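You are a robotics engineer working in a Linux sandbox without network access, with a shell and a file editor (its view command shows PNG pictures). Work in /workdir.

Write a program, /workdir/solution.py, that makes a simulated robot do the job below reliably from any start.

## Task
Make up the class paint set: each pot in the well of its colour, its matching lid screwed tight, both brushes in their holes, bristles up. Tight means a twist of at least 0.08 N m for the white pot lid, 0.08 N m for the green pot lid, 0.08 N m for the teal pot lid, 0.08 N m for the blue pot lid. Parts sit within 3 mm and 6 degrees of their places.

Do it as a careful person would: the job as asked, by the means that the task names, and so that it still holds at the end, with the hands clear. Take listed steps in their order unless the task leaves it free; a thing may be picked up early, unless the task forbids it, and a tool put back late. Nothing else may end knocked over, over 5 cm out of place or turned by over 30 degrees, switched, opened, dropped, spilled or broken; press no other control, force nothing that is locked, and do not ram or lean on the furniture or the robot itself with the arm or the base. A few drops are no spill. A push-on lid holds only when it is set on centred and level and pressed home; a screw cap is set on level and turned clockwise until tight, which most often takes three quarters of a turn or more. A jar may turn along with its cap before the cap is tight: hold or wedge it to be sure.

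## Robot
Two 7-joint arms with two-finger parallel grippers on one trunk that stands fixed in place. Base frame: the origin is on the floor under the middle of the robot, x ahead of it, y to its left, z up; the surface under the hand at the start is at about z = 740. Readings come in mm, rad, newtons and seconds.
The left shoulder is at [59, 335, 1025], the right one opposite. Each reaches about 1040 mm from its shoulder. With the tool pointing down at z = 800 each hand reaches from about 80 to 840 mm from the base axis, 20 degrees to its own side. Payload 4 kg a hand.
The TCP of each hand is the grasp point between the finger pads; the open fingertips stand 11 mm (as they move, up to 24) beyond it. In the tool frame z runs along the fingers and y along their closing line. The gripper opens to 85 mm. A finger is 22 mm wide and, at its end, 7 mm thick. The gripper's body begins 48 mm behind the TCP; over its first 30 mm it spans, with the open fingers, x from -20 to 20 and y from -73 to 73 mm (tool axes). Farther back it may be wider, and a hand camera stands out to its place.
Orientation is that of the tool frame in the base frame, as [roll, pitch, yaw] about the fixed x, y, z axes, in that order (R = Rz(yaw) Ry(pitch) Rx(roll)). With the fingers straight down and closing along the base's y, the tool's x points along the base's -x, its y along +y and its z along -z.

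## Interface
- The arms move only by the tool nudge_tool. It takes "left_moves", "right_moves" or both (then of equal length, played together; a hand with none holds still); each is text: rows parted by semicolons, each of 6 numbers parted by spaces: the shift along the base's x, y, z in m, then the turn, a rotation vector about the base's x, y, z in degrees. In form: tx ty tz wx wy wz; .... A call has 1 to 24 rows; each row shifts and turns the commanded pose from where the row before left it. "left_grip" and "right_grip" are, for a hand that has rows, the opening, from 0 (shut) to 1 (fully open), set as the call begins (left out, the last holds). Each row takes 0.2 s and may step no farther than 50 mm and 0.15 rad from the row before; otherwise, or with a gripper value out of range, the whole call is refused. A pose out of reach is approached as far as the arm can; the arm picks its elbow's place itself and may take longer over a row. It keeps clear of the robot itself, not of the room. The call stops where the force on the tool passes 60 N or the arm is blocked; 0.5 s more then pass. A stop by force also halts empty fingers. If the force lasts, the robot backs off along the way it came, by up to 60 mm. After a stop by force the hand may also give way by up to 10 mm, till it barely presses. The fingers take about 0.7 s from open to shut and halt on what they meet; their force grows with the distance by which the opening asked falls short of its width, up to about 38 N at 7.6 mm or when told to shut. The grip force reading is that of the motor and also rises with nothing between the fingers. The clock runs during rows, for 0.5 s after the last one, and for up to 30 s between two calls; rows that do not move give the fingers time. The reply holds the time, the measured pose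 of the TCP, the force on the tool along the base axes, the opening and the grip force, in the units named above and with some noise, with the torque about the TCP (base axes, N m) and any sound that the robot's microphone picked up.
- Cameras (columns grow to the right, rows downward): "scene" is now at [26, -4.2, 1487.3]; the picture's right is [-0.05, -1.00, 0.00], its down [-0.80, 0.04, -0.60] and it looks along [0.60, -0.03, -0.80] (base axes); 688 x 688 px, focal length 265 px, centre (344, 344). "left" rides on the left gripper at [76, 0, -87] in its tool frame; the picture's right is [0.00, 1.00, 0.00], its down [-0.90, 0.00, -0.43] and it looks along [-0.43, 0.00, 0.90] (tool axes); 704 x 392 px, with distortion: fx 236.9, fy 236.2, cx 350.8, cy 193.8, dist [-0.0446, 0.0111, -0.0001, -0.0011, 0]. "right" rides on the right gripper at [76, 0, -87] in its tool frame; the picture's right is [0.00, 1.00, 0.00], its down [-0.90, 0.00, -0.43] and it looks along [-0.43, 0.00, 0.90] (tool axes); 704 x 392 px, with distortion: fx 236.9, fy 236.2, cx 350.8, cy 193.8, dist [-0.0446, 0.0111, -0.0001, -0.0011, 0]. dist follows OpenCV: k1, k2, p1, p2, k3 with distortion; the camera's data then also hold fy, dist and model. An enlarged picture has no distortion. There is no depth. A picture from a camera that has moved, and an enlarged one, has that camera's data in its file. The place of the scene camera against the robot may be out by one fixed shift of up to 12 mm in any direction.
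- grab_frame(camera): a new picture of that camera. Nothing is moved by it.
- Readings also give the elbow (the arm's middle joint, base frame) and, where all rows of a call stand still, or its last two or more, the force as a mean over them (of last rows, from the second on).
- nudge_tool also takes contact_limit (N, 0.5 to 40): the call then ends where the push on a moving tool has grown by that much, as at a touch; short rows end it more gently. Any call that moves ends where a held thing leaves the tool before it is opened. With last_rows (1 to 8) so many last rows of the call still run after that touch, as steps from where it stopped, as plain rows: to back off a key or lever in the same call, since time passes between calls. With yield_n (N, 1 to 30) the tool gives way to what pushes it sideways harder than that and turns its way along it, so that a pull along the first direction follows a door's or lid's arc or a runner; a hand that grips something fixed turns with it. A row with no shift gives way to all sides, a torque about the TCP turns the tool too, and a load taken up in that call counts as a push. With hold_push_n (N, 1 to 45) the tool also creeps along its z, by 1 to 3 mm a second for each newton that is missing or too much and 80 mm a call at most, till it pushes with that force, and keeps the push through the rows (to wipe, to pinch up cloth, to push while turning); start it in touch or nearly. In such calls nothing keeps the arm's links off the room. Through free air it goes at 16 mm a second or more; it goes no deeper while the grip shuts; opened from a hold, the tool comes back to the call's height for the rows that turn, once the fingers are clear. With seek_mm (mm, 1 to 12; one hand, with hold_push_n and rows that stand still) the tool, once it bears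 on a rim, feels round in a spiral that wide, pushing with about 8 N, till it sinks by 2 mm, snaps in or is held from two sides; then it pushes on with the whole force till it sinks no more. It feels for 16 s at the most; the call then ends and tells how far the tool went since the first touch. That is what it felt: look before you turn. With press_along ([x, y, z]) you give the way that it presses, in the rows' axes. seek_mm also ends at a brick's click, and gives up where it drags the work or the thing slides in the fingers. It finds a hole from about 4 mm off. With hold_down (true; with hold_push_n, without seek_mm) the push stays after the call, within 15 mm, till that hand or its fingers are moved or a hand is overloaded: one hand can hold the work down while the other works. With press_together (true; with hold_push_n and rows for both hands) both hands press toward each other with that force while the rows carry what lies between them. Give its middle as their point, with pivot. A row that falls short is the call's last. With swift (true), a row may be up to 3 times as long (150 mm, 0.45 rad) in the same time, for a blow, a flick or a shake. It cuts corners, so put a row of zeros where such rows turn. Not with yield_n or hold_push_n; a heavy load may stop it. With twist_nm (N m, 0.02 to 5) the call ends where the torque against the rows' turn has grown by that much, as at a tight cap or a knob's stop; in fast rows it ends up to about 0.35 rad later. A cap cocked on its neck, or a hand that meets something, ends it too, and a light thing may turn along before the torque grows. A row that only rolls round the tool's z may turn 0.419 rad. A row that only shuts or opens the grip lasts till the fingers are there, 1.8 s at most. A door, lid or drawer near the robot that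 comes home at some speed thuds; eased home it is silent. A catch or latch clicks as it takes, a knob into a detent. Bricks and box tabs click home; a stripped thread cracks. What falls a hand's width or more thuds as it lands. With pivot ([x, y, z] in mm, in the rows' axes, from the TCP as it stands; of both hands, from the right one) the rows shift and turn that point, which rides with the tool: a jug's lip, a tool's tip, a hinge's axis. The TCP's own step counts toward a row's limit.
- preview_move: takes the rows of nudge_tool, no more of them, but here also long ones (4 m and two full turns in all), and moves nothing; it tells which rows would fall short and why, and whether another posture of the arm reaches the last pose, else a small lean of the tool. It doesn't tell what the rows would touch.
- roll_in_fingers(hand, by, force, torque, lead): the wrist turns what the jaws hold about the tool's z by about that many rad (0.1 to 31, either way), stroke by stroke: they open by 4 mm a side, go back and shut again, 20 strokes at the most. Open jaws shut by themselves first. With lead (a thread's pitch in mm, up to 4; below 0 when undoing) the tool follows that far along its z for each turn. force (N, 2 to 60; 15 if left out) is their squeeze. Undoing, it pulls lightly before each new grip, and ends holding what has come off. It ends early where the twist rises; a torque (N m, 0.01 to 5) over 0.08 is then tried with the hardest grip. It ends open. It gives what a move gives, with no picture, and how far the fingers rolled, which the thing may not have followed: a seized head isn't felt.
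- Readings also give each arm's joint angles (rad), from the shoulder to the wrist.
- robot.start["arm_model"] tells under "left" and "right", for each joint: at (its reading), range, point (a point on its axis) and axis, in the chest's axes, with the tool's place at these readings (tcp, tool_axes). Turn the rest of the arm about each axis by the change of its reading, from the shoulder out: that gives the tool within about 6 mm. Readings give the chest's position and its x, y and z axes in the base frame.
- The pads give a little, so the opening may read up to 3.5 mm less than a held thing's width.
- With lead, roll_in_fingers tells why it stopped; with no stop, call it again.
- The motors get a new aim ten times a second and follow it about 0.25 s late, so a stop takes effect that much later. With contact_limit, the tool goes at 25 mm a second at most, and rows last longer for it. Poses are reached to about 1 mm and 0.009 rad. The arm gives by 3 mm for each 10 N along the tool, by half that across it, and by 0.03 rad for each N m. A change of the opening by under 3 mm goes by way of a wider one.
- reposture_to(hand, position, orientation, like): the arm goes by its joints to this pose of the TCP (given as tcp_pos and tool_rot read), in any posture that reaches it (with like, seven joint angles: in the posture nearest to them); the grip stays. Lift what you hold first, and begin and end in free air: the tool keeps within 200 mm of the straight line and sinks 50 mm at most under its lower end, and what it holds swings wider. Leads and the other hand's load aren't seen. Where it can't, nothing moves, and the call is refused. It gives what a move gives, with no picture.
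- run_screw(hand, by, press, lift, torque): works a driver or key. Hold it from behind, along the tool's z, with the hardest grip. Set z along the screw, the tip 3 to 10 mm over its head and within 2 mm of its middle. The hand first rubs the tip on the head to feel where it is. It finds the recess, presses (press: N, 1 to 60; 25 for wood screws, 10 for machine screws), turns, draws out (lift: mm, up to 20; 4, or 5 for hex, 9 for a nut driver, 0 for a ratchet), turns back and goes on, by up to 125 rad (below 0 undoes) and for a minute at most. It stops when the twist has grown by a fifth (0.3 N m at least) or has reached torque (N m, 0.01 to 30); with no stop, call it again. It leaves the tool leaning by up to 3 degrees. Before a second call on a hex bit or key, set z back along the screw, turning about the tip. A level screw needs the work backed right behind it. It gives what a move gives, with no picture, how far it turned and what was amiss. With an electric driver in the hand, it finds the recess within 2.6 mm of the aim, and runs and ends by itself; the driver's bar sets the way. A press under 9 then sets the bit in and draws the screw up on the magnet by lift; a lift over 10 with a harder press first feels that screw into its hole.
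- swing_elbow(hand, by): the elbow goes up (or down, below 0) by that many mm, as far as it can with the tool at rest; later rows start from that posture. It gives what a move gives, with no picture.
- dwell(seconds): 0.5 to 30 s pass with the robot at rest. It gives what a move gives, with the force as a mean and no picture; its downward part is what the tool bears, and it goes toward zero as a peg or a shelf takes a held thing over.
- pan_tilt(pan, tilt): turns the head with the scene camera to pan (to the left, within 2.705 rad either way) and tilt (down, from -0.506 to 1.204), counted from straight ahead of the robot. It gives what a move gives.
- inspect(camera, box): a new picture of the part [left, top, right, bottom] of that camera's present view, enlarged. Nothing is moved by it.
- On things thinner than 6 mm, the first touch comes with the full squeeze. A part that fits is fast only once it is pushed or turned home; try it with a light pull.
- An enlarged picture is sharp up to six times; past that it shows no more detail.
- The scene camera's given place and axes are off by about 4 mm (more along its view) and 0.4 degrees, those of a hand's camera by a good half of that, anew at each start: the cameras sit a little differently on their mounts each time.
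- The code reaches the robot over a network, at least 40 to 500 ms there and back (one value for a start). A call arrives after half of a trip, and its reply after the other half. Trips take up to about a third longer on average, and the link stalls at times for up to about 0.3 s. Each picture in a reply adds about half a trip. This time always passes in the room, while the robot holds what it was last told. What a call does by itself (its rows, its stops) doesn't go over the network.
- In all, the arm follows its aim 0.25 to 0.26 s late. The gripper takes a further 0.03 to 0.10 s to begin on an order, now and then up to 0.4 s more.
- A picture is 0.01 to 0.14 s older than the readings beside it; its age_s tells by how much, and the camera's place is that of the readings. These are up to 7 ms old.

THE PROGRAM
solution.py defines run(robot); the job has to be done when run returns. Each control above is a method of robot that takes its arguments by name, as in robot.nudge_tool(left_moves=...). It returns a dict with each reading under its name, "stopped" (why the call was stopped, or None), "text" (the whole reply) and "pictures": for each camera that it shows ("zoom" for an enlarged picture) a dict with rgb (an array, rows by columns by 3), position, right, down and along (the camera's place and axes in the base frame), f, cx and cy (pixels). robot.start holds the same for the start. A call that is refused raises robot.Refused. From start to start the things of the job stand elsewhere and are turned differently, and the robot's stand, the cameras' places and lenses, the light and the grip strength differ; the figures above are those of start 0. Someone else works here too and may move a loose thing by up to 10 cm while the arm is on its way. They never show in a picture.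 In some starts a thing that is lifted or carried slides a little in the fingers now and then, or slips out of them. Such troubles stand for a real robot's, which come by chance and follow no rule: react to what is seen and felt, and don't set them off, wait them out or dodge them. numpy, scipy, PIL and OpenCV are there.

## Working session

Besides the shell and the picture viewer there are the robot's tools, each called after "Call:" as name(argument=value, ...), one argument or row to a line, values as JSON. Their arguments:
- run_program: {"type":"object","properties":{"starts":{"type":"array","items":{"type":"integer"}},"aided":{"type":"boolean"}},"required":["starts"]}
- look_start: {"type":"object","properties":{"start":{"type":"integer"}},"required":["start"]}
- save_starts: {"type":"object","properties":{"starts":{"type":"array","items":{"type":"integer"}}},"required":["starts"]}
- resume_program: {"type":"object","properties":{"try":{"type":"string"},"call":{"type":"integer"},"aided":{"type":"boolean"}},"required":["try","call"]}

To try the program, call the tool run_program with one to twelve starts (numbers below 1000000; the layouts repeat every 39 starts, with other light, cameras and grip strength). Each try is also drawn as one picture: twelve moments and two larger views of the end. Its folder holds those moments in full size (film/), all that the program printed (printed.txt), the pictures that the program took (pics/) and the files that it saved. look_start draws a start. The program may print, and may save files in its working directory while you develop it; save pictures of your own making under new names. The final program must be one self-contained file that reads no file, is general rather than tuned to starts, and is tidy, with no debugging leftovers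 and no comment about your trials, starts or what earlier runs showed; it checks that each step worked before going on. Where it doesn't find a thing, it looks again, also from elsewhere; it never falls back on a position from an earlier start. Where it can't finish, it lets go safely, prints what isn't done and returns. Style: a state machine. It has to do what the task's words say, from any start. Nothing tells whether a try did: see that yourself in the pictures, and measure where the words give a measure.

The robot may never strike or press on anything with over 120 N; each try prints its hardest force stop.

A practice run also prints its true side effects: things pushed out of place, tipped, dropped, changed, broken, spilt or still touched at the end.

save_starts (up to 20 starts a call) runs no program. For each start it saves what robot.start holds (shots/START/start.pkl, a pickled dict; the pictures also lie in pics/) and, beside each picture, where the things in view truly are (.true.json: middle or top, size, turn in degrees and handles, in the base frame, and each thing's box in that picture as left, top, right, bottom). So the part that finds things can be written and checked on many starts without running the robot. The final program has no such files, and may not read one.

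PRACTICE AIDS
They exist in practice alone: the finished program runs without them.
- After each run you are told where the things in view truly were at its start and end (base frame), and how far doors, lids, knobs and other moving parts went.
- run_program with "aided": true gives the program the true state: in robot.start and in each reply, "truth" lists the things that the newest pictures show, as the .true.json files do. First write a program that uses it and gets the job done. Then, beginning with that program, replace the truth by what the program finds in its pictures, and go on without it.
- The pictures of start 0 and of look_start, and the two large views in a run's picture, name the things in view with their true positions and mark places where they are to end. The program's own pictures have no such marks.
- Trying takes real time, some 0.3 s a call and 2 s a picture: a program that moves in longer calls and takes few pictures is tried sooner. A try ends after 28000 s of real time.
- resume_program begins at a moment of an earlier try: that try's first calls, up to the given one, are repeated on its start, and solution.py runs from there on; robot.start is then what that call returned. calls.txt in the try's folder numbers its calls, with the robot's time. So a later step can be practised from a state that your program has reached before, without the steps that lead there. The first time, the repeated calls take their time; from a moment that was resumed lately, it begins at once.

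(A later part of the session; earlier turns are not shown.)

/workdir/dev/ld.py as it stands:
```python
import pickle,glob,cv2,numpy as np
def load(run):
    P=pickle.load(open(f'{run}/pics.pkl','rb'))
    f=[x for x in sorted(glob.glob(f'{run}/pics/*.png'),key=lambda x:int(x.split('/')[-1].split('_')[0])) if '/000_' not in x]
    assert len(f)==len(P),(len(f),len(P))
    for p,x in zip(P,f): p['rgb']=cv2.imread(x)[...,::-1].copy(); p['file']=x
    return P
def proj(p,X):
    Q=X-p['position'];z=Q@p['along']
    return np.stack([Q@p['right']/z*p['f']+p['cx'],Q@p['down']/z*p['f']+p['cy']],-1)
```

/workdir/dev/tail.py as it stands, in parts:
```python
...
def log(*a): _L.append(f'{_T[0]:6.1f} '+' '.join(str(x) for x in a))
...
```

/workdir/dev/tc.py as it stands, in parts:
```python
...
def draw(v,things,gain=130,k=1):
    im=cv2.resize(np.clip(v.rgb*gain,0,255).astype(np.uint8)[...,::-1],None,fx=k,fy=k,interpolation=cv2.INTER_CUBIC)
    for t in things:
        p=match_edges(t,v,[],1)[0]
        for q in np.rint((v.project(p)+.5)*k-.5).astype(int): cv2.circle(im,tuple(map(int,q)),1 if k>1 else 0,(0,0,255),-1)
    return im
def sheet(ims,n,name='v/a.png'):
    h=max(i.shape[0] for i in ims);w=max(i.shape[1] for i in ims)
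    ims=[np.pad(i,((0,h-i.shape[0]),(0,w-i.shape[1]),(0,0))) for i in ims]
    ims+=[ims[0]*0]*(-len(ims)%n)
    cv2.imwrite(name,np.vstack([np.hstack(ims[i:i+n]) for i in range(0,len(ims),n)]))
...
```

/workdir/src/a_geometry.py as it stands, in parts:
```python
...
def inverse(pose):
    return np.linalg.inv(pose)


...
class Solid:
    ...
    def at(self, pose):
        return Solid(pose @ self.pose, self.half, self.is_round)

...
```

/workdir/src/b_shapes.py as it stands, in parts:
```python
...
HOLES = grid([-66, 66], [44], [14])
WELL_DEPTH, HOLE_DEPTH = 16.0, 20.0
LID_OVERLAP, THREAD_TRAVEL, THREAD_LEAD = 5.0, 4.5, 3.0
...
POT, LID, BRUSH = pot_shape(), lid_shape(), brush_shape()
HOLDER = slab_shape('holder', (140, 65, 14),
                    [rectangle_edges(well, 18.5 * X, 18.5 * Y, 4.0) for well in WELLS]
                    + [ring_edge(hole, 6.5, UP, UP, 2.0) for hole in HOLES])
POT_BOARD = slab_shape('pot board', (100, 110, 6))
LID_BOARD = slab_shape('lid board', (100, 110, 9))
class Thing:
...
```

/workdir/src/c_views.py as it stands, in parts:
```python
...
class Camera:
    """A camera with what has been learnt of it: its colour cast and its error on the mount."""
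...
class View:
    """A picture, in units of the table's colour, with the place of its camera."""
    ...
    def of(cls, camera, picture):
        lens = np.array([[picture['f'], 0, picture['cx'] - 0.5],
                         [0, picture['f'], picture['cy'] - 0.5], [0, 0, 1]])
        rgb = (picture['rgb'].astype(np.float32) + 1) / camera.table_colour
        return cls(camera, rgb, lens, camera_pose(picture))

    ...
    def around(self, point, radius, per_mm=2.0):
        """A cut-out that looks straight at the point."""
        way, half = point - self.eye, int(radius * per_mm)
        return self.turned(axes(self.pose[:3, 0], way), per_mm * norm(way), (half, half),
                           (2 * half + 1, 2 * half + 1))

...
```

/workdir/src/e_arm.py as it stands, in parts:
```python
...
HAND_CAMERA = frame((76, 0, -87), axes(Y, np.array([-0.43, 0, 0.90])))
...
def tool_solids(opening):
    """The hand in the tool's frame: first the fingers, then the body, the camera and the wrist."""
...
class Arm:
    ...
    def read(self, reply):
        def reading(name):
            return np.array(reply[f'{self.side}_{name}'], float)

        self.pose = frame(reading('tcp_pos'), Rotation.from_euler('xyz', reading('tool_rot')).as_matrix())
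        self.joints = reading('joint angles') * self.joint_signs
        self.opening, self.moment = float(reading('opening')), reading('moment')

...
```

Call:
run_program(
  starts=[0,14,22],
  aided=true,
)

```text
start 0: the program ran to its end; ended at 2053 s after 1190 calls; force stops 0; side effects: set brush0 is still touched; picture: runs/011_start0/film.png
truly, at the start (base frame, mm): paint pot holder middle [598.0, -80.0, 754.0], turned -90.0 degrees; white enamel pot middle [469.0, 42.0, 766.0], turned -166.0 degrees; green enamel pot middle [716.0, 173.0, 778.0], turned -135.0 degrees; teal enamel pot middle [711.0, 32.0, 766.0], turned -26.0 degrees; blue enamel pot middle [564.0, 347.0, 766.0], turned 41.0 degrees; chubby yellow brush middle [658.0, -410.0, 821.0], turned -89.0 degrees; chubby yellow brush middle [657.0, -340.0, 821.0], turned -89.0 degrees; white pot lid middle [443.0, -19.0, 746.0], turned -129.0 degrees; green pot lid middle [495.0, -118.0, 746.0], turned -20.0 degrees; teal pot lid middle [466.0, -262.0, 746.0], turned -172.0 degrees; blue pot lid middle [713.0, -104.0, 746.0], turned -133.0 degrees; pot board middle [627.0, 184.0, 746.0], turned -92.0 degrees; lid board middle [577.0, -382.0, 749.0], turned -89.0 degrees
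truly, at the end (base frame, mm): paint pot holder middle [594.0, -84.0, 754.0], turned -90.0 degrees; white enamel pot middle [583.0, 15.0, 778.0], turned 180.0 degrees; green enamel pot middle [582.0, -50.0, 778.0], turned -90.0 degrees; teal enamel pot middle [582.0, -117.0, 778.0], turned -91.0 degrees; blue enamel pot middle [582.0, -183.0, 778.0], turned 0.0 degrees; chubby yellow brush middle [385.0, -493.0, 980.0], turned 63.0 degrees; chubby yellow brush middle [638.0, -150.0, 827.0], turned -29.0 degrees; white pot lid middle [583.0, 15.0, 801.0], turned 61.0 degrees; green pot lid middle [582.0, -50.0, 801.0], turned 163.0 degrees; teal pot lid middle [582.0, -117.0, 801.0], turned 85.0 degrees; blue pot lid middle [582.0, -183.0, 801.0], turned -99.0 degrees; lid board middle [577.0, -382.0, 749.0], turned -89.0 degrees
pick, teal pot: it has moved
insert, yellow brush: it does not go in
insert, yellow brush: it does not go in
insert, yellow brush: it does not go in
insert, yellow brush: it does not go in
insert, yellow brush: it does not go in
insert, yellow brush: it does not go in
insert, yellow brush: it does not go in
insert, yellow brush: left hand out of reach, approached as far as the arm can
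insert, yellow brush: it does not go in
insert, yellow brush: it does not go in
carry, yellow brush: there is no room to put it down
carry, yellow brush: there is no room to put it down
carry, yellow brush: there is no room to put it down
carry, yellow brush: there is no room to put it down
carry, yellow brush: there is no room to put it down
carry, yellow brush: there is no room to put it down
carry, yellow brush: there is no room to put it down
carry, yellow brush: there is no room to put it down
carry, yellow brush: there is no room to put it down
carry, yellow brush: there is no room to put it down
carry, yellow brush: there is no room to put it down
carry, yellow brush: there is no room to put it down
carry, yellow brush: there is no room to put it down
carry, yellow brush: there is no room to put it down
carry, yellow brush: there is no room to put it down
carry, yellow brush: there is no room to put it down
carry, yellow brush: there is no room to put it down
carry, yellow brush: there is no room to put it down
carry, yellow brush: there is no room to put it down
carry, yellow brush: there is no room to put it down
carry, yellow brush: there is no room to put it down
carry, yellow brush: there is no room to put it down
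carry, yellow brush: there is no room to put it down
carry, yellow brush: there is no room to put it down
carry, yellow brush: there is no room to put it down
carry, yellow brush: there is no room to put it down
carry, yellow brush: there is no room to put it down
carry, yellow brush: there is no room to put it down
carry, yellow brush: there is no room to put it down
Not done: yellow brush
Not done: yellow brush

start 14: the program ran to its end; ended at 1282 s after 723 calls; force stops 0; side effects: none; picture: runs/011_start14/film.png
truly, at the start (base frame, mm): paint pot holder middle [578.0, -24.0, 754.0], turned 172.0 degrees; white enamel pot middle [478.0, 349.0, 772.0], turned 129.0 degrees; green enamel pot middle [685.0, 158.0, 766.0], turned 171.0 degrees; teal enamel pot middle [456.0, 311.0, 758.0], turned -126.0 degrees; blue enamel pot middle [564.0, 404.0, 778.0], turned 36.0 degrees; chubby yellow brush middle [657.0, -329.0, 821.0], turned -98.0 degrees; chubby yellow brush middle [666.0, -260.0, 821.0], turned -98.0 degrees; white pot lid middle [485.0, -418.0, 746.0], turned 90.0 degrees; green pot lid middle [623.0, -150.0, 746.0], turned 70.0 degrees; teal pot lid middle [517.0, -237.0, 764.0], turned 146.0 degrees; blue pot lid middle [613.0, 111.0, 746.0], turned -33.0 degrees; lid board middle [582.0, -289.0, 749.0], turned -98.0 degrees; pot board middle [608.0, 305.0, 746.0], turned -90.0 degrees; orange t-shirt middle [867.0, -359.0, 781.0], its own corners (two of the hem, then the upper outer ends) [[849.0, -390.0, 745.0], [855.0, -331.0, 746.0], [838.0, -263.0, 745.0], [902.0, -422.0, 745.0]], the middle of its top edge [860.0, -325.0, 802.0], 16% lying open
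truly, at the end (base frame, mm): paint pot holder middle [571.0, -24.0, 754.0], turned 172.0 degrees; white enamel pot middle [671.0, -25.0, 778.0], turned 173.0 degrees; green enamel pot middle [605.0, -16.0, 778.0], turned 172.0 degrees; teal enamel pot middle [540.0, -8.0, 778.0], turned 82.0 degrees; blue enamel pot middle [474.0, 1.0, 778.0], turned -8.0 degrees; chubby yellow brush middle [630.0, -76.0, 827.0], turned -22.0 degrees; chubby yellow brush middle [500.0, -58.0, 827.0], turned -128.0 degrees; white pot lid middle [671.0, -25.0, 801.0], turned 91.0 degrees; green pot lid middle [605.0, -16.0, 801.0], turned 149.0 degrees; teal pot lid middle [540.0, -8.0, 801.0], turned -10.0 degrees; blue pot lid middle [474.0, 1.0, 801.0], turned 132.0 degrees; lid board middle [582.0, -289.0, 749.0], turned -98.0 degrees; pot board middle [608.0, 305.0, 746.0], turned -90.0 degrees
insert, yellow brush: it does not go in
insert, yellow brush: it does not go in

start 22: the program ran to its end; ended at 769 s after 491 calls; force stops 0; side effects: set lid blue is still touched; picture: runs/011_start22/film.png
truly, at the start (base frame, mm): paint pot holder middle [598.0, 20.0, 754.0], turned -90.0 degrees; white enamel pot middle [689.0, 321.0, 778.0], turned -89.0 degrees; green enamel pot middle [698.0, 381.0, 778.0], turned 76.0 degrees; teal enamel pot middle [598.0, 325.0, 778.0], turned 139.0 degrees; blue enamel pot middle [719.0, -56.0, 766.0], turned 76.0 degrees; chubby yellow brush middle [688.0, -295.0, 821.0], turned -90.0 degrees; chubby yellow brush middle [688.0, -225.0, 821.0], turned -90.0 degrees; white pot lid middle [439.0, 77.0, 746.0], turned 26.0 degrees; green pot lid middle [723.0, -145.0, 746.0], turned 95.0 degrees;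 teal pot lid middle [613.0, -154.0, 756.0], turned -173.0 degrees; blue pot lid middle [594.0, -395.0, 746.0], turned 59.0 degrees; lid board middle [608.0, -265.0, 749.0], turned -90.0 degrees; pot board middle [608.0, 325.0, 746.0], turned -102.0 degrees; orange t-shirt middle [867.0, -358.0, 781.0], its own corners (two of the hem, then the upper outer ends) [[849.0, -390.0, 745.0], [856.0, -330.0, 746.0], [838.0, -262.0, 745.0], [902.0, -422.0, 745.0]], the middle of its top edge [860.0, -325.0, 802.0], 16% lying open; grey shirt basket middle [863.0, -350.0, 770.0], turned -90.0 degrees; leaflet middle [874.0, 22.0, 873.0], turned -89.0 degrees
truly, at the end (base frame, mm): paint pot holder middle [597.0, 20.0, 754.0], turned -90.0 degrees; white enamel pot middle [586.0, 119.0, 778.0], turned -90.0 degrees; green enamel pot middle [585.0, 53.0, 778.0], turned 0.0 degrees; teal enamel pot middle [585.0, -13.0, 778.0], turned 179.0 degrees; blue enamel pot middle [586.0, -78.0, 778.0], turned 90.0 degrees; chubby yellow brush middle [688.0, -295.0, 821.0], turned -90.0 degrees; chubby yellow brush middle [688.0, -225.0, 821.0], turned -90.0 degrees; white pot lid middle [439.0, 77.0, 746.0], turned 26.0 degrees; green pot lid middle [585.0, 53.0, 801.0], turned -89.0 degrees; teal pot lid middle [585.0, -13.0, 801.0], turned 156.0 degrees; blue pot lid middle [401.0, -500.0, 992.0], turned 104.0 degrees; pot board middle [608.0, 325.0, 746.0], turned -102.0 degrees; lid board middle [608.0, -265.0, 749.0], turned -90.0 degrees
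carry, blue lid: there is no room to put it down
insert, blue lid: it does not go in
carry, blue lid: there is no room to put it down
carry, blue lid: there is no room to put it down
carry, blue lid: there is no room to put it down
carry, blue lid: there is no room to put it down
carry, blue lid: there is no room to put it down
carry, blue lid: there is no room to put it down
carry, blue lid: there is no room to put it down
carry, blue lid: there is no room to put it down
carry, blue lid: there is no room to put it down
carry, blue lid: there is no room to put it down
carry, blue lid: there is no room to put it down
carry, blue lid: there is no room to put it down
carry, blue lid: there is no room to put it down
carry, blue lid: there is no room to put it down
carry, blue lid: there is no room to put it down
carry, blue lid: there is no room to put it down
carry, blue lid: there is no room to put it down
carry, blue lid: there is no room to put it down
carry, blue lid: there is no room to put it down
carry, blue lid: there is no room to put it down
carry, blue lid: there is no room to put it down
carry, blue lid: there is no room to put it down
carry, blue lid: there is no room to put it down
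carry, blue lid: there is no room to put it down
carry, blue lid: there is no room to put it down
carry, blue lid: there is no room to put it down
carry, blue lid: there is no room to put it down
carry, blue lid: there is no room to put it down
carry, blue lid: there is no room to put it down
carry, blue lid: there is no room to put it down
carry, blue lid: there is no room to put it down
carry, blue lid: there is no room to put it down
carry, blue lid: there is no room to put it down
carry, blue lid: there is no room to put it down
carry, blue lid: there is no room to put it down
carry, blue lid: there is no room to put it down
carry, blue lid: there is no room to put it down
carry, blue lid: there is no room to put it down
Not done: white lid
Not done: blue lid
Not done: yellow brush
Not done: yellow brush
```

```bash
cd /workdir; sed -i 's/HOLE_DEPTH = 16.0, 20.0/HOLE_DEPTH = 16.0, 16.0/' src/b_shapes.py; cat > lg.sh <<'EOF'
#!/bin/bash
# lg.sh run t0 t1
awk -v a=$2 -v b=$3 '$1>=a && $1<=b' /workdir/runs/$1/log.txt | sed -E "s/ +/ /g; s/nudge //; s/'//g; s/(left|right)_grip/g/; s/\[ /[/g; s/ \]/]/g; s/contact_limit/cl/; s/, hold_push_n: 6, press_along: \[0, 0, -1\]//" | if [ "$4" = q ]; then cat; else sed -E 's/ q \[[^]]*\]//'; fi | cut -c1-${W:-190}
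EOF
chmod +x lg.sh; grep -n "STATE" runs/011_start22/log.txt | awk '{print $2,$4,$5,$6}' | head -50 | tr '\n' ';'; echo; grep -h "in hand" runs/011_start22/log.txt | head -24 | tr -s ' ' | tr '\n' ';'
```

```text
0.0 set_up the table;64.1 survey the table;74.7 measure green pot;109.9 pick green pot;122.6 carry green pot;128.3 insert green pot;135.1 release green pot;138.0 survey green pot;145.6 measure teal pot;154.2 pick teal pot;165.9 carry teal pot;171.5 insert teal pot;180.4 release teal pot;183.4 survey teal pot;191.3 measure white pot;200.9 pick white pot;212.3 carry white pot;216.8 insert white pot;225.2 release white pot;228.2 survey white pot;235.8 measure blue pot;245.9 pick blue pot;258.2 carry blue pot;261.7 insert blue pot;280.3 release blue pot;283.4 survey blue pot;290.9 measure teal lid;300.2 pick teal lid;323.8 carry teal lid;331.2 insert teal lid;336.5 release teal lid;339.5 screw teal lid;403.1 survey teal lid;410.9 measure green lid;420.5 pick green lid;432.4 carry green lid;437.3 insert green lid;442.7 release green lid;445.6 screw green lid;508.1 survey green lid;517.4 measure blue lid;525.9 pick blue lid;538.0 carry blue lid;538.0 recover blue lid;538.0 survey blue lid;547.0 carry blue lid;556.5 insert blue lid;651.2 recover blue lid;651.2 survey blue lid;659.1 carry blue lid;
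 122.6 in hand [-1. -0.2 1.3 -0. 0.6 -0. ]; 128.3 in hand [ 0.2 0. -0.5 -0. -0.5 0.1]; 165.9 in hand [-0.4 0.4 1.6 -0. 0.6 0.1]; 171.5 in hand [ 0.4 -0.3 -0.5 -0.2 -0.9 0.2]; 212.3 in hand [-0.8 -0.5 1.4 0.1 0.6 -0.2]; 216.8 in hand [ 0. -0.1 -0.2 -0.3 0.1 0.1]; 258.2 in hand [-0.7 -1. 2.1 -0.1 0.6 0.1]; 261.7 in hand [ 0. -0. 0. 0. 0.1 0. ]; 323.8 in hand [ 0.4 -0.2 -0.8 0.8 2.8 -0.6]; 331.2 in hand [-0.8 -0.2 1.7 0.5 -0.5 -0.3]; 432.4 in hand [-0.3 -0.6 0.7 -0.1 -2. -0. ]; 437.3 in hand [ 0. -0. -0.2 0. 4. 0. ]; 538.0 in hand [ 0.5 -0.2 -3.2 -0. -26.5 0. ]; 547.0 in hand [-1.9 -0.1 -3.6 -0.2 24.8 -0. ]; 556.5 in hand [ 0.5 -0.2 -4.6 -0. 2.5 -0. ]; 580.4 in hand [ 0.5 0.1 -0.6 -0.1 0.8 0. ]; 604.0 in hand [-0.5 -0.2 0.4 -0.2 -0.6 -0. ]; 627.6 in hand [ 0.4 0.1 0. 0. 0.6 -0. ]; 659.1 in hand [-0.8 0.4 0.8 -0. -2.9 -0. ]; 659.1 in hand [ 0. -0. -0. -0.1 -0. -0. ]; 659.1 in hand [-0. 0. 0. -0.1 -0.2 -0. ]; 659.1 in hand [ 0. -0. -0. -0.1 0. -0. ]; 659.1 in hand [ 0. 0. 0. -0. 0.1 -0. ]; 659.1 in hand [-0. -0. 0.1 -0.1 -0.1 -0. ];
```

```bash
cd /workdir && ./lg.sh 011_start22 70 110 | cut -c1-120; ./lg.sh 011_start22 256 284; ./lg.sh 011_start22 331 404;  ./lg.sh 011_start22 556 581
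```

```text
 72.4 #37 r [399.3 -500.7 1000.5] F [0.2 0.7 0.2] Mz -0.03 op 85.0 0.1 
 73.5 #38 r [399.4 -500.2 1000.6] F [-0.2 0.4 0.5] Mz 0.01 op 85.0 0.1 
 74.7 #39 r repos [399.7 -499.9 1000.2] F [-0.2 -0.3 -0.1] Mz 0.01 op 85.0 0.0 
 74.7 found white pot [689.06 321.83 778.] [-0. -0. 1.] [54.04 0.58 0.85]
 74.7 found green pot [697.36 382.13 778.] [-0.01 -0.01 1.] [77.13 0.79 0.86]
 74.7 found teal pot [597.09 325.98 778.] [-0.01 -0.01 1.] [65.89 0.81 0.78]
 74.7 found blue pot [719.31 -54.85 766.] [-0.01 -0.03 1.] [60.77 0.76 0.82]
 74.7 found white lid [436.62 76.79 749.34] [0.01 0. 1.] [47.12 0.84 0.85]
 74.7 found green lid [715.44 -142.63 754.08] [0.02 -0. 1.] [46.32 0.84 0.93]
 74.7 found teal lid [611.74 -153.48 757.84] [-0. 0.68 0.73] [43.62 0.81 0.93]
 74.7 found blue lid [592.2 -392.87 749.34] [0.01 -0.01 1.] [48.18 0.88 0.93]
 74.7 found yellow brush [688.95 -294.46 821.] [0.01 -0. 1.] [61.63 0.9 0.92]
 74.7 found yellow brush [689.56 -224.68 821.] [-0.01 0. 1.] [58.53 0.89 0.86]
 74.7 STATE measure green pot pic 12
 106.7 #44 l [639.9 458.4 958.1] F [0.3 0.5 0.5] Mz 0.01 op 85.2 0.2 
 109.9 #47 l [654.6 298.1 960.4] F [0.1 -0.7 -0.2] Mz 0.0 op 85.2 0.0 
 109.9 measured green pot [697.49 381.61 778.] [-0. 0. 1.]
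 109.9 STATE pick green pot pic 14
 256.7 #146 r {g: 0.0} [716.8 -54. 785.1] F [0.3 -0.5 -0.4] Mz 0.02 op 36.2 40.6 
 258.2 #147 r [717.1 -53.8 809.4] F [0.2 0.1 -0.5] Mz 0.02 op 36.2 40.3 
 258.2 STATE carry blue pot pic 42
 258.2 in hand [-0.7 -1. 2.1 -0.1 0.6 0.1]
 261.7 #150 r [585.9 -79. 832.5] F [0.5 -0.2 -0.1] Mz -0.02 op 36.2 40.6 
 261.7 STATE insert blue pot pic 43
 261.7 in hand [0. -0. 0. 0. 0.1 0.]
 261.7 holder seen [0.1 0. -0.1 -0. -0. -0.] target [584.75 -78.91 798.6] tool z [0.16 0. -0.99]
 263.6 #153 r [584.4 -78.8 826.9] F [0.2 0.5 0.3] Mz 0.02 op 36.2 41.0 
 264.7 #154 r [584.8 -77.7 820.5] F [0.2 0.8 -1.] Mz 0.03 op 36.2 41.2 
 266.7 #155 r {cl: 3} [584.4 -79.4 811.2] F [-1.1 -0.5 1.2] Mz 0.01 op 36.2 40.6 stopped in row 7 (right hand): the force on the tool changed by as much as was asked; the commanded pose now 
 280.3 #156 r {seek_mm: 3} [582.8 -79.3 797.4] F [0.3 -0.3 0.2] Mz -0.03 op 36.2 40.7 stopped in row 4 (right hand): it sank and bears again, or is held from two sides; the commanded pose is
 280.3 STATE release blue pot pic 45
 281.6 #157 r {g: 0.53} [582.6 -78.8 797.4] F [0. 0.4 0.] Mz 0.0 op 44.8 0.1 
 283.4 #158 r [575.9 -79.5 841.5] F [-0.1 0.6 0.1] Mz -0.01 op 44.8 0.0 
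 283.4 STATE survey blue pot pic 45
 331.2 #187 l [584.8 -10.5 846.3] F [0.3 -0.4 0.] Mz -0.01 op 34.1 40.4 
 331.2 STATE insert teal lid pic 52
 331.2 in hand [-0.8 -0.2 1.7 0.5 -0.5 -0.3]
 331.2 holder seen [-1. -0.1 -0.4 -0. -0. -0.] target [585.36 -10.86 823.64] tool z [-0.25 -0.47 -0.85]
 333.1 #190 l [585.7 -10.2 841.] F [-0.9 0. -1.4] Mz -0.04 op 34.1 41.1 
 334.3 #191 l [584.6 -11.2 833.9] F [-0.3 1.2 0.4] Mz -0.01 op 34.1 40.5 
 336.5 #192 l {cl: 3} [585.4 -11.4 823.9] F [-0.2 0.2 0.6] Mz -0.04 op 34.1 40.7 stopped in row 8 (left hand): the force on the tool changed by as much as was asked; the commanded pose now l
 336.5 STATE release teal lid pic 54
 337.8 #193 l {g: 0.51} [585.4 -10.2 823.8] F [-0.3 0.5 0.9] Mz 0.01 op 42.8 0.0 
 339.5 #194 l [596. 7.9 857.4] F [0. 0.3 1.] Mz -0.04 op 42.8 0.0 
 339.5 STATE screw teal lid pic 54
 341.4 #195 l [594.6 8.7 1001.2] F [-0.2 0.3 -0.1] Mz -0.02 op 42.8 0.0 
 346.3 #197 l [400.8 499.7 999.] F [0.6 -0.8 0.] Mz 0.0 op 42.8 0.1 
 347.6 #198 l repos [399.8 499.7 999.9] F [-0.5 0.4 -0.5] Mz 0.03 op 42.8 0.0 
 353.2 #200 r [584.1 -13.4 912.4] F [-0.4 -0.2 0.8] Mz 0.01 op 44.8 0.1 
 354.5 #201 r [585.7 -12.4 866.2] F [0.2 -0.1 0.] Mz 0.0 op 44.8 0.1 
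 355.9 #203 r {g: 0.51} [585. -11.4 866.4] F [-0.2 0.5 -0.4] Mz 0.01 op 43.2 0.1 
 358.4 #204 r {cl: 4} [585.3 -12.1 825.2] F [-0.9 0. -0.2] Mz 0.01 op 43.2 0.0 
 358.4 approach fix [-1.09 0.41 -0.] err [0.6 -0.1 -0.8 -0.2 -0.1 0.] tool z [0. 0. -1.] w 34
 359.7 #205 r {g: 0.35} [585.6 -11.5 826.5] F [0. 0.8 0.5] Mz 0.01 op 34.0 11.0 
 364.4 #206 r {twist_nm: 0.15} [585.4 -12.9 825.4] F [-0.3 -2.6 4.] Mz 0.02 op 34.0 11.5 
 366.2 #207 r {g: 0.51} [585.3 -12.9 825.3] F [-0.2 -0.3 -0.9] Mz 0.0 op 42.7 0.1 
 371.1 #208 r [584.5 -11.6 823.3] F [0.1 -0.4 0.1] Mz -0.01 op 42.7 0.1 
 372.3 #209 r {g: 0.35} [584.6 -11.6 823.4] F [0.9 0.1 0.2] Mz 0.04 op 33.4 12.9 
 377.0 #210 r {twist_nm: 0.15} [585.2 -11.9 822.8] F [1. -0.4 0.1] Mz 0.04 op 33.4 12.5 
 378.3 #211 r {g: 0.51} [585.3 -11.9 822.7] F [0.5 -0.4 0.3] Mz -0.03 op 43.0 0.0 
 383.2 #212 r [583.4 -12.3 823.6] F [0. -0.7 0.5] Mz -0.02 op 43.0 0.0 
 384.5 #213 r {g: 0.35} [584.6 -12.5 824.3] F [1. -0.1 1.9] Mz -0.04 op 34.1 12.4 
 389.2 #214 r {twist_nm: 0.15} [585.1 -12.3 822.8] F [0.1 -1.8 2.1] Mz 0.01 op 34.1 12.8 
 390.5 #215 r {g: 0.51} [585. -11.7 821.8] F [0.2 -0.3 0.5] Mz 0.02 op 43.3 0.0 
 395.4 #216 r [583.8 -12.6 820.4] F [-0.3 -0.7 -0.9] Mz -0.05 op 43.3 0.0 
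 396.7 #217 r {g: 0.35} [584. -12.5 820.7] F [0.3 0.1 0.3] Mz -0.02 op 34.0 12.9 
 400.2 #218 r {twist_nm: 0.15} [585.5 -11.9 821.5] F [0.8 -0.3 -0.3] Mz 0.02 op 34.0 12.7 stopped in row 13 (right hand): the torque grew by the amount asked; the commanded pose is now the m
 401.5 #219 r {g: 0.51} [585.5 -12. 821.6] F [-0.5 -0.6 -0.8] Mz -0.01 op 43.3 0.0 
 403.1 #220 r [585.4 -12.5 860.8] F [1. -0.6 -0.2] Mz 0.0 op 43.3 0.1 
 403.1 STATE survey teal lid pic 55
 556.5 #307 r [586.5 -78.4 839.6] F [0.1 0.7 0.2] Mz 0.01 op 33.1 40.7 
 556.5 STATE insert blue lid pic 76
 556.5 in hand [0.5 -0.2 -4.6 -0. 2.5 -0.]
 556.5 holder seen [-1. 0.2 0.4 0. 0. -0.1] target [585.05 -78.94 814.44] tool z [-0.01 -0. -1.]
 558.3 #310 r [585. -78.2 830.5] F [-0.2 -0.4 0.4] Mz 0.0 op 33.1 40.7 
 559.4 #311 r [584.8 -78.8 825.] F [0.2 0.3 1.2] Mz 0.0 op 33.1 40.5 
 561.6 #312 r {cl: 3} [584.6 -79.4 817.3] F [-0.7 0.1 0.7] Mz 0.0 op 33.1 40.5 stopped in row 7 (right hand): the force on the tool changed by as much as was asked; the commanded pose now l
 578.9 #313 r {seek_mm: 3} [584.7 -77.1 817.5] F [-1.8 -5. 8.4] Mz 0.0 op 33.1 41.2 the right tool went since the first touch: [-0.2, 2.0, 0.0]
 580.4 #314 r [584.6 -73.2 833.4] F [0.5 -0.1 -0.2] Mz 0.0 op 33.1 40.4 
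 580.4 in hand [0.5 0.1 -0.6 -0.1 0.8 0.]
 580.4 holder seen [-0.7 0. 0.6 0. 0. -0.1] target [585.04 -79.19 814.13] tool z [-0.02 -0.01 -1.]
```

```bash
cd /workdir && cat > dev/rv.py <<'EOF'
exec(open('dev/tc.py').read().split("if __name")[0])
import types
SH={s.name:s for s in (POT,LID,BRUSH,HOLDER,POT_BOARD,LID_BOARD)}
class Run:
    def __init__(s,name):
        s.dir=f'runs/{name}';s.P=pickle.load(open(f'{s.dir}/pics.pkl','rb'))
        f=[x for x in sorted(glob.glob(f'{s.dir}/pics/*.png'),key=lambda x:int(x.split('/')[-1].split('_')[0])) if '/000_' not in x]
        assert len(f)==len(s.P),(len(f),len(s.P))
        s.f=f;import json
        st={'pictures':{}}
        for n in ('scene','left','right'):
            st['pictures'][n]=dict(json.load(open(f'{s.dir}/pics/000_{n}.json')),rgb=cv2.imread(f'{s.dir}/pics/000_{n}.png')[...,::-1])
        s.C={n:Camera(types.SimpleNamespace(start=st),n) for n in st['pictures']}
    def view(s,i,tool=False):
        p=dict(s.P[i],rgb=cv2.imread(s.f[i])[...,::-1])
        for c,e in zip(s.C.values(),p['errors']): c.error=e
        v=View.of(s.C[p['cam']],p)
        if p['cam']!='scene':
            v.mount[:3,3]=(p['tool']@HAND_CAMERA)[:3,3];v.blinds=tool_solids(p['opening'])[:9]
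            if tool: v.mount=inverse(p['tool'])@v.mount
            else: v.blinds=[b.at(p['tool']) for b in v.blinds]
        return v
    def things(s,i): return [Thing(SH[n],p,c) for n,c,p in s.P[i]['things']]
    def inhand(s): return [i for i,p in enumerate(s.P) if p['grip'] is not None and p['cam']!='scene' and (p['state'] in('carry','put_down') or (p['state']=='insert' and i+1<len(s.P) and s.P[i+1]['state']=='insert' and np.allclose(s.P[i+1]['tool'],p['tool'])))]
EOF
cat > dev/t11.py <<'EOF'
exec(open('dev/rv.py').read())
ims=[]
for n,k in (('011_start22',(0,8,10,11,12,13,14,15)),('011_start14',(2,3,14,15,16,17,22,23))):
  r=Run(n);I=r.inhand()
  for i in [I[j] for j in k]:
    p=r.P[i];col,sh=p['key'].split();t=Thing(SH[sh],inverse(r.P[i+1]['grip']) if r.P[i+1]['grip'] is not None else inverse(p['grip']),col)
    ims.append(draw(r.view(i,True).around(t.centre,38,3),[t],k=2))
sheet(ims,4)
EOF
python dev/t11.py
```

```text
(no output)
```

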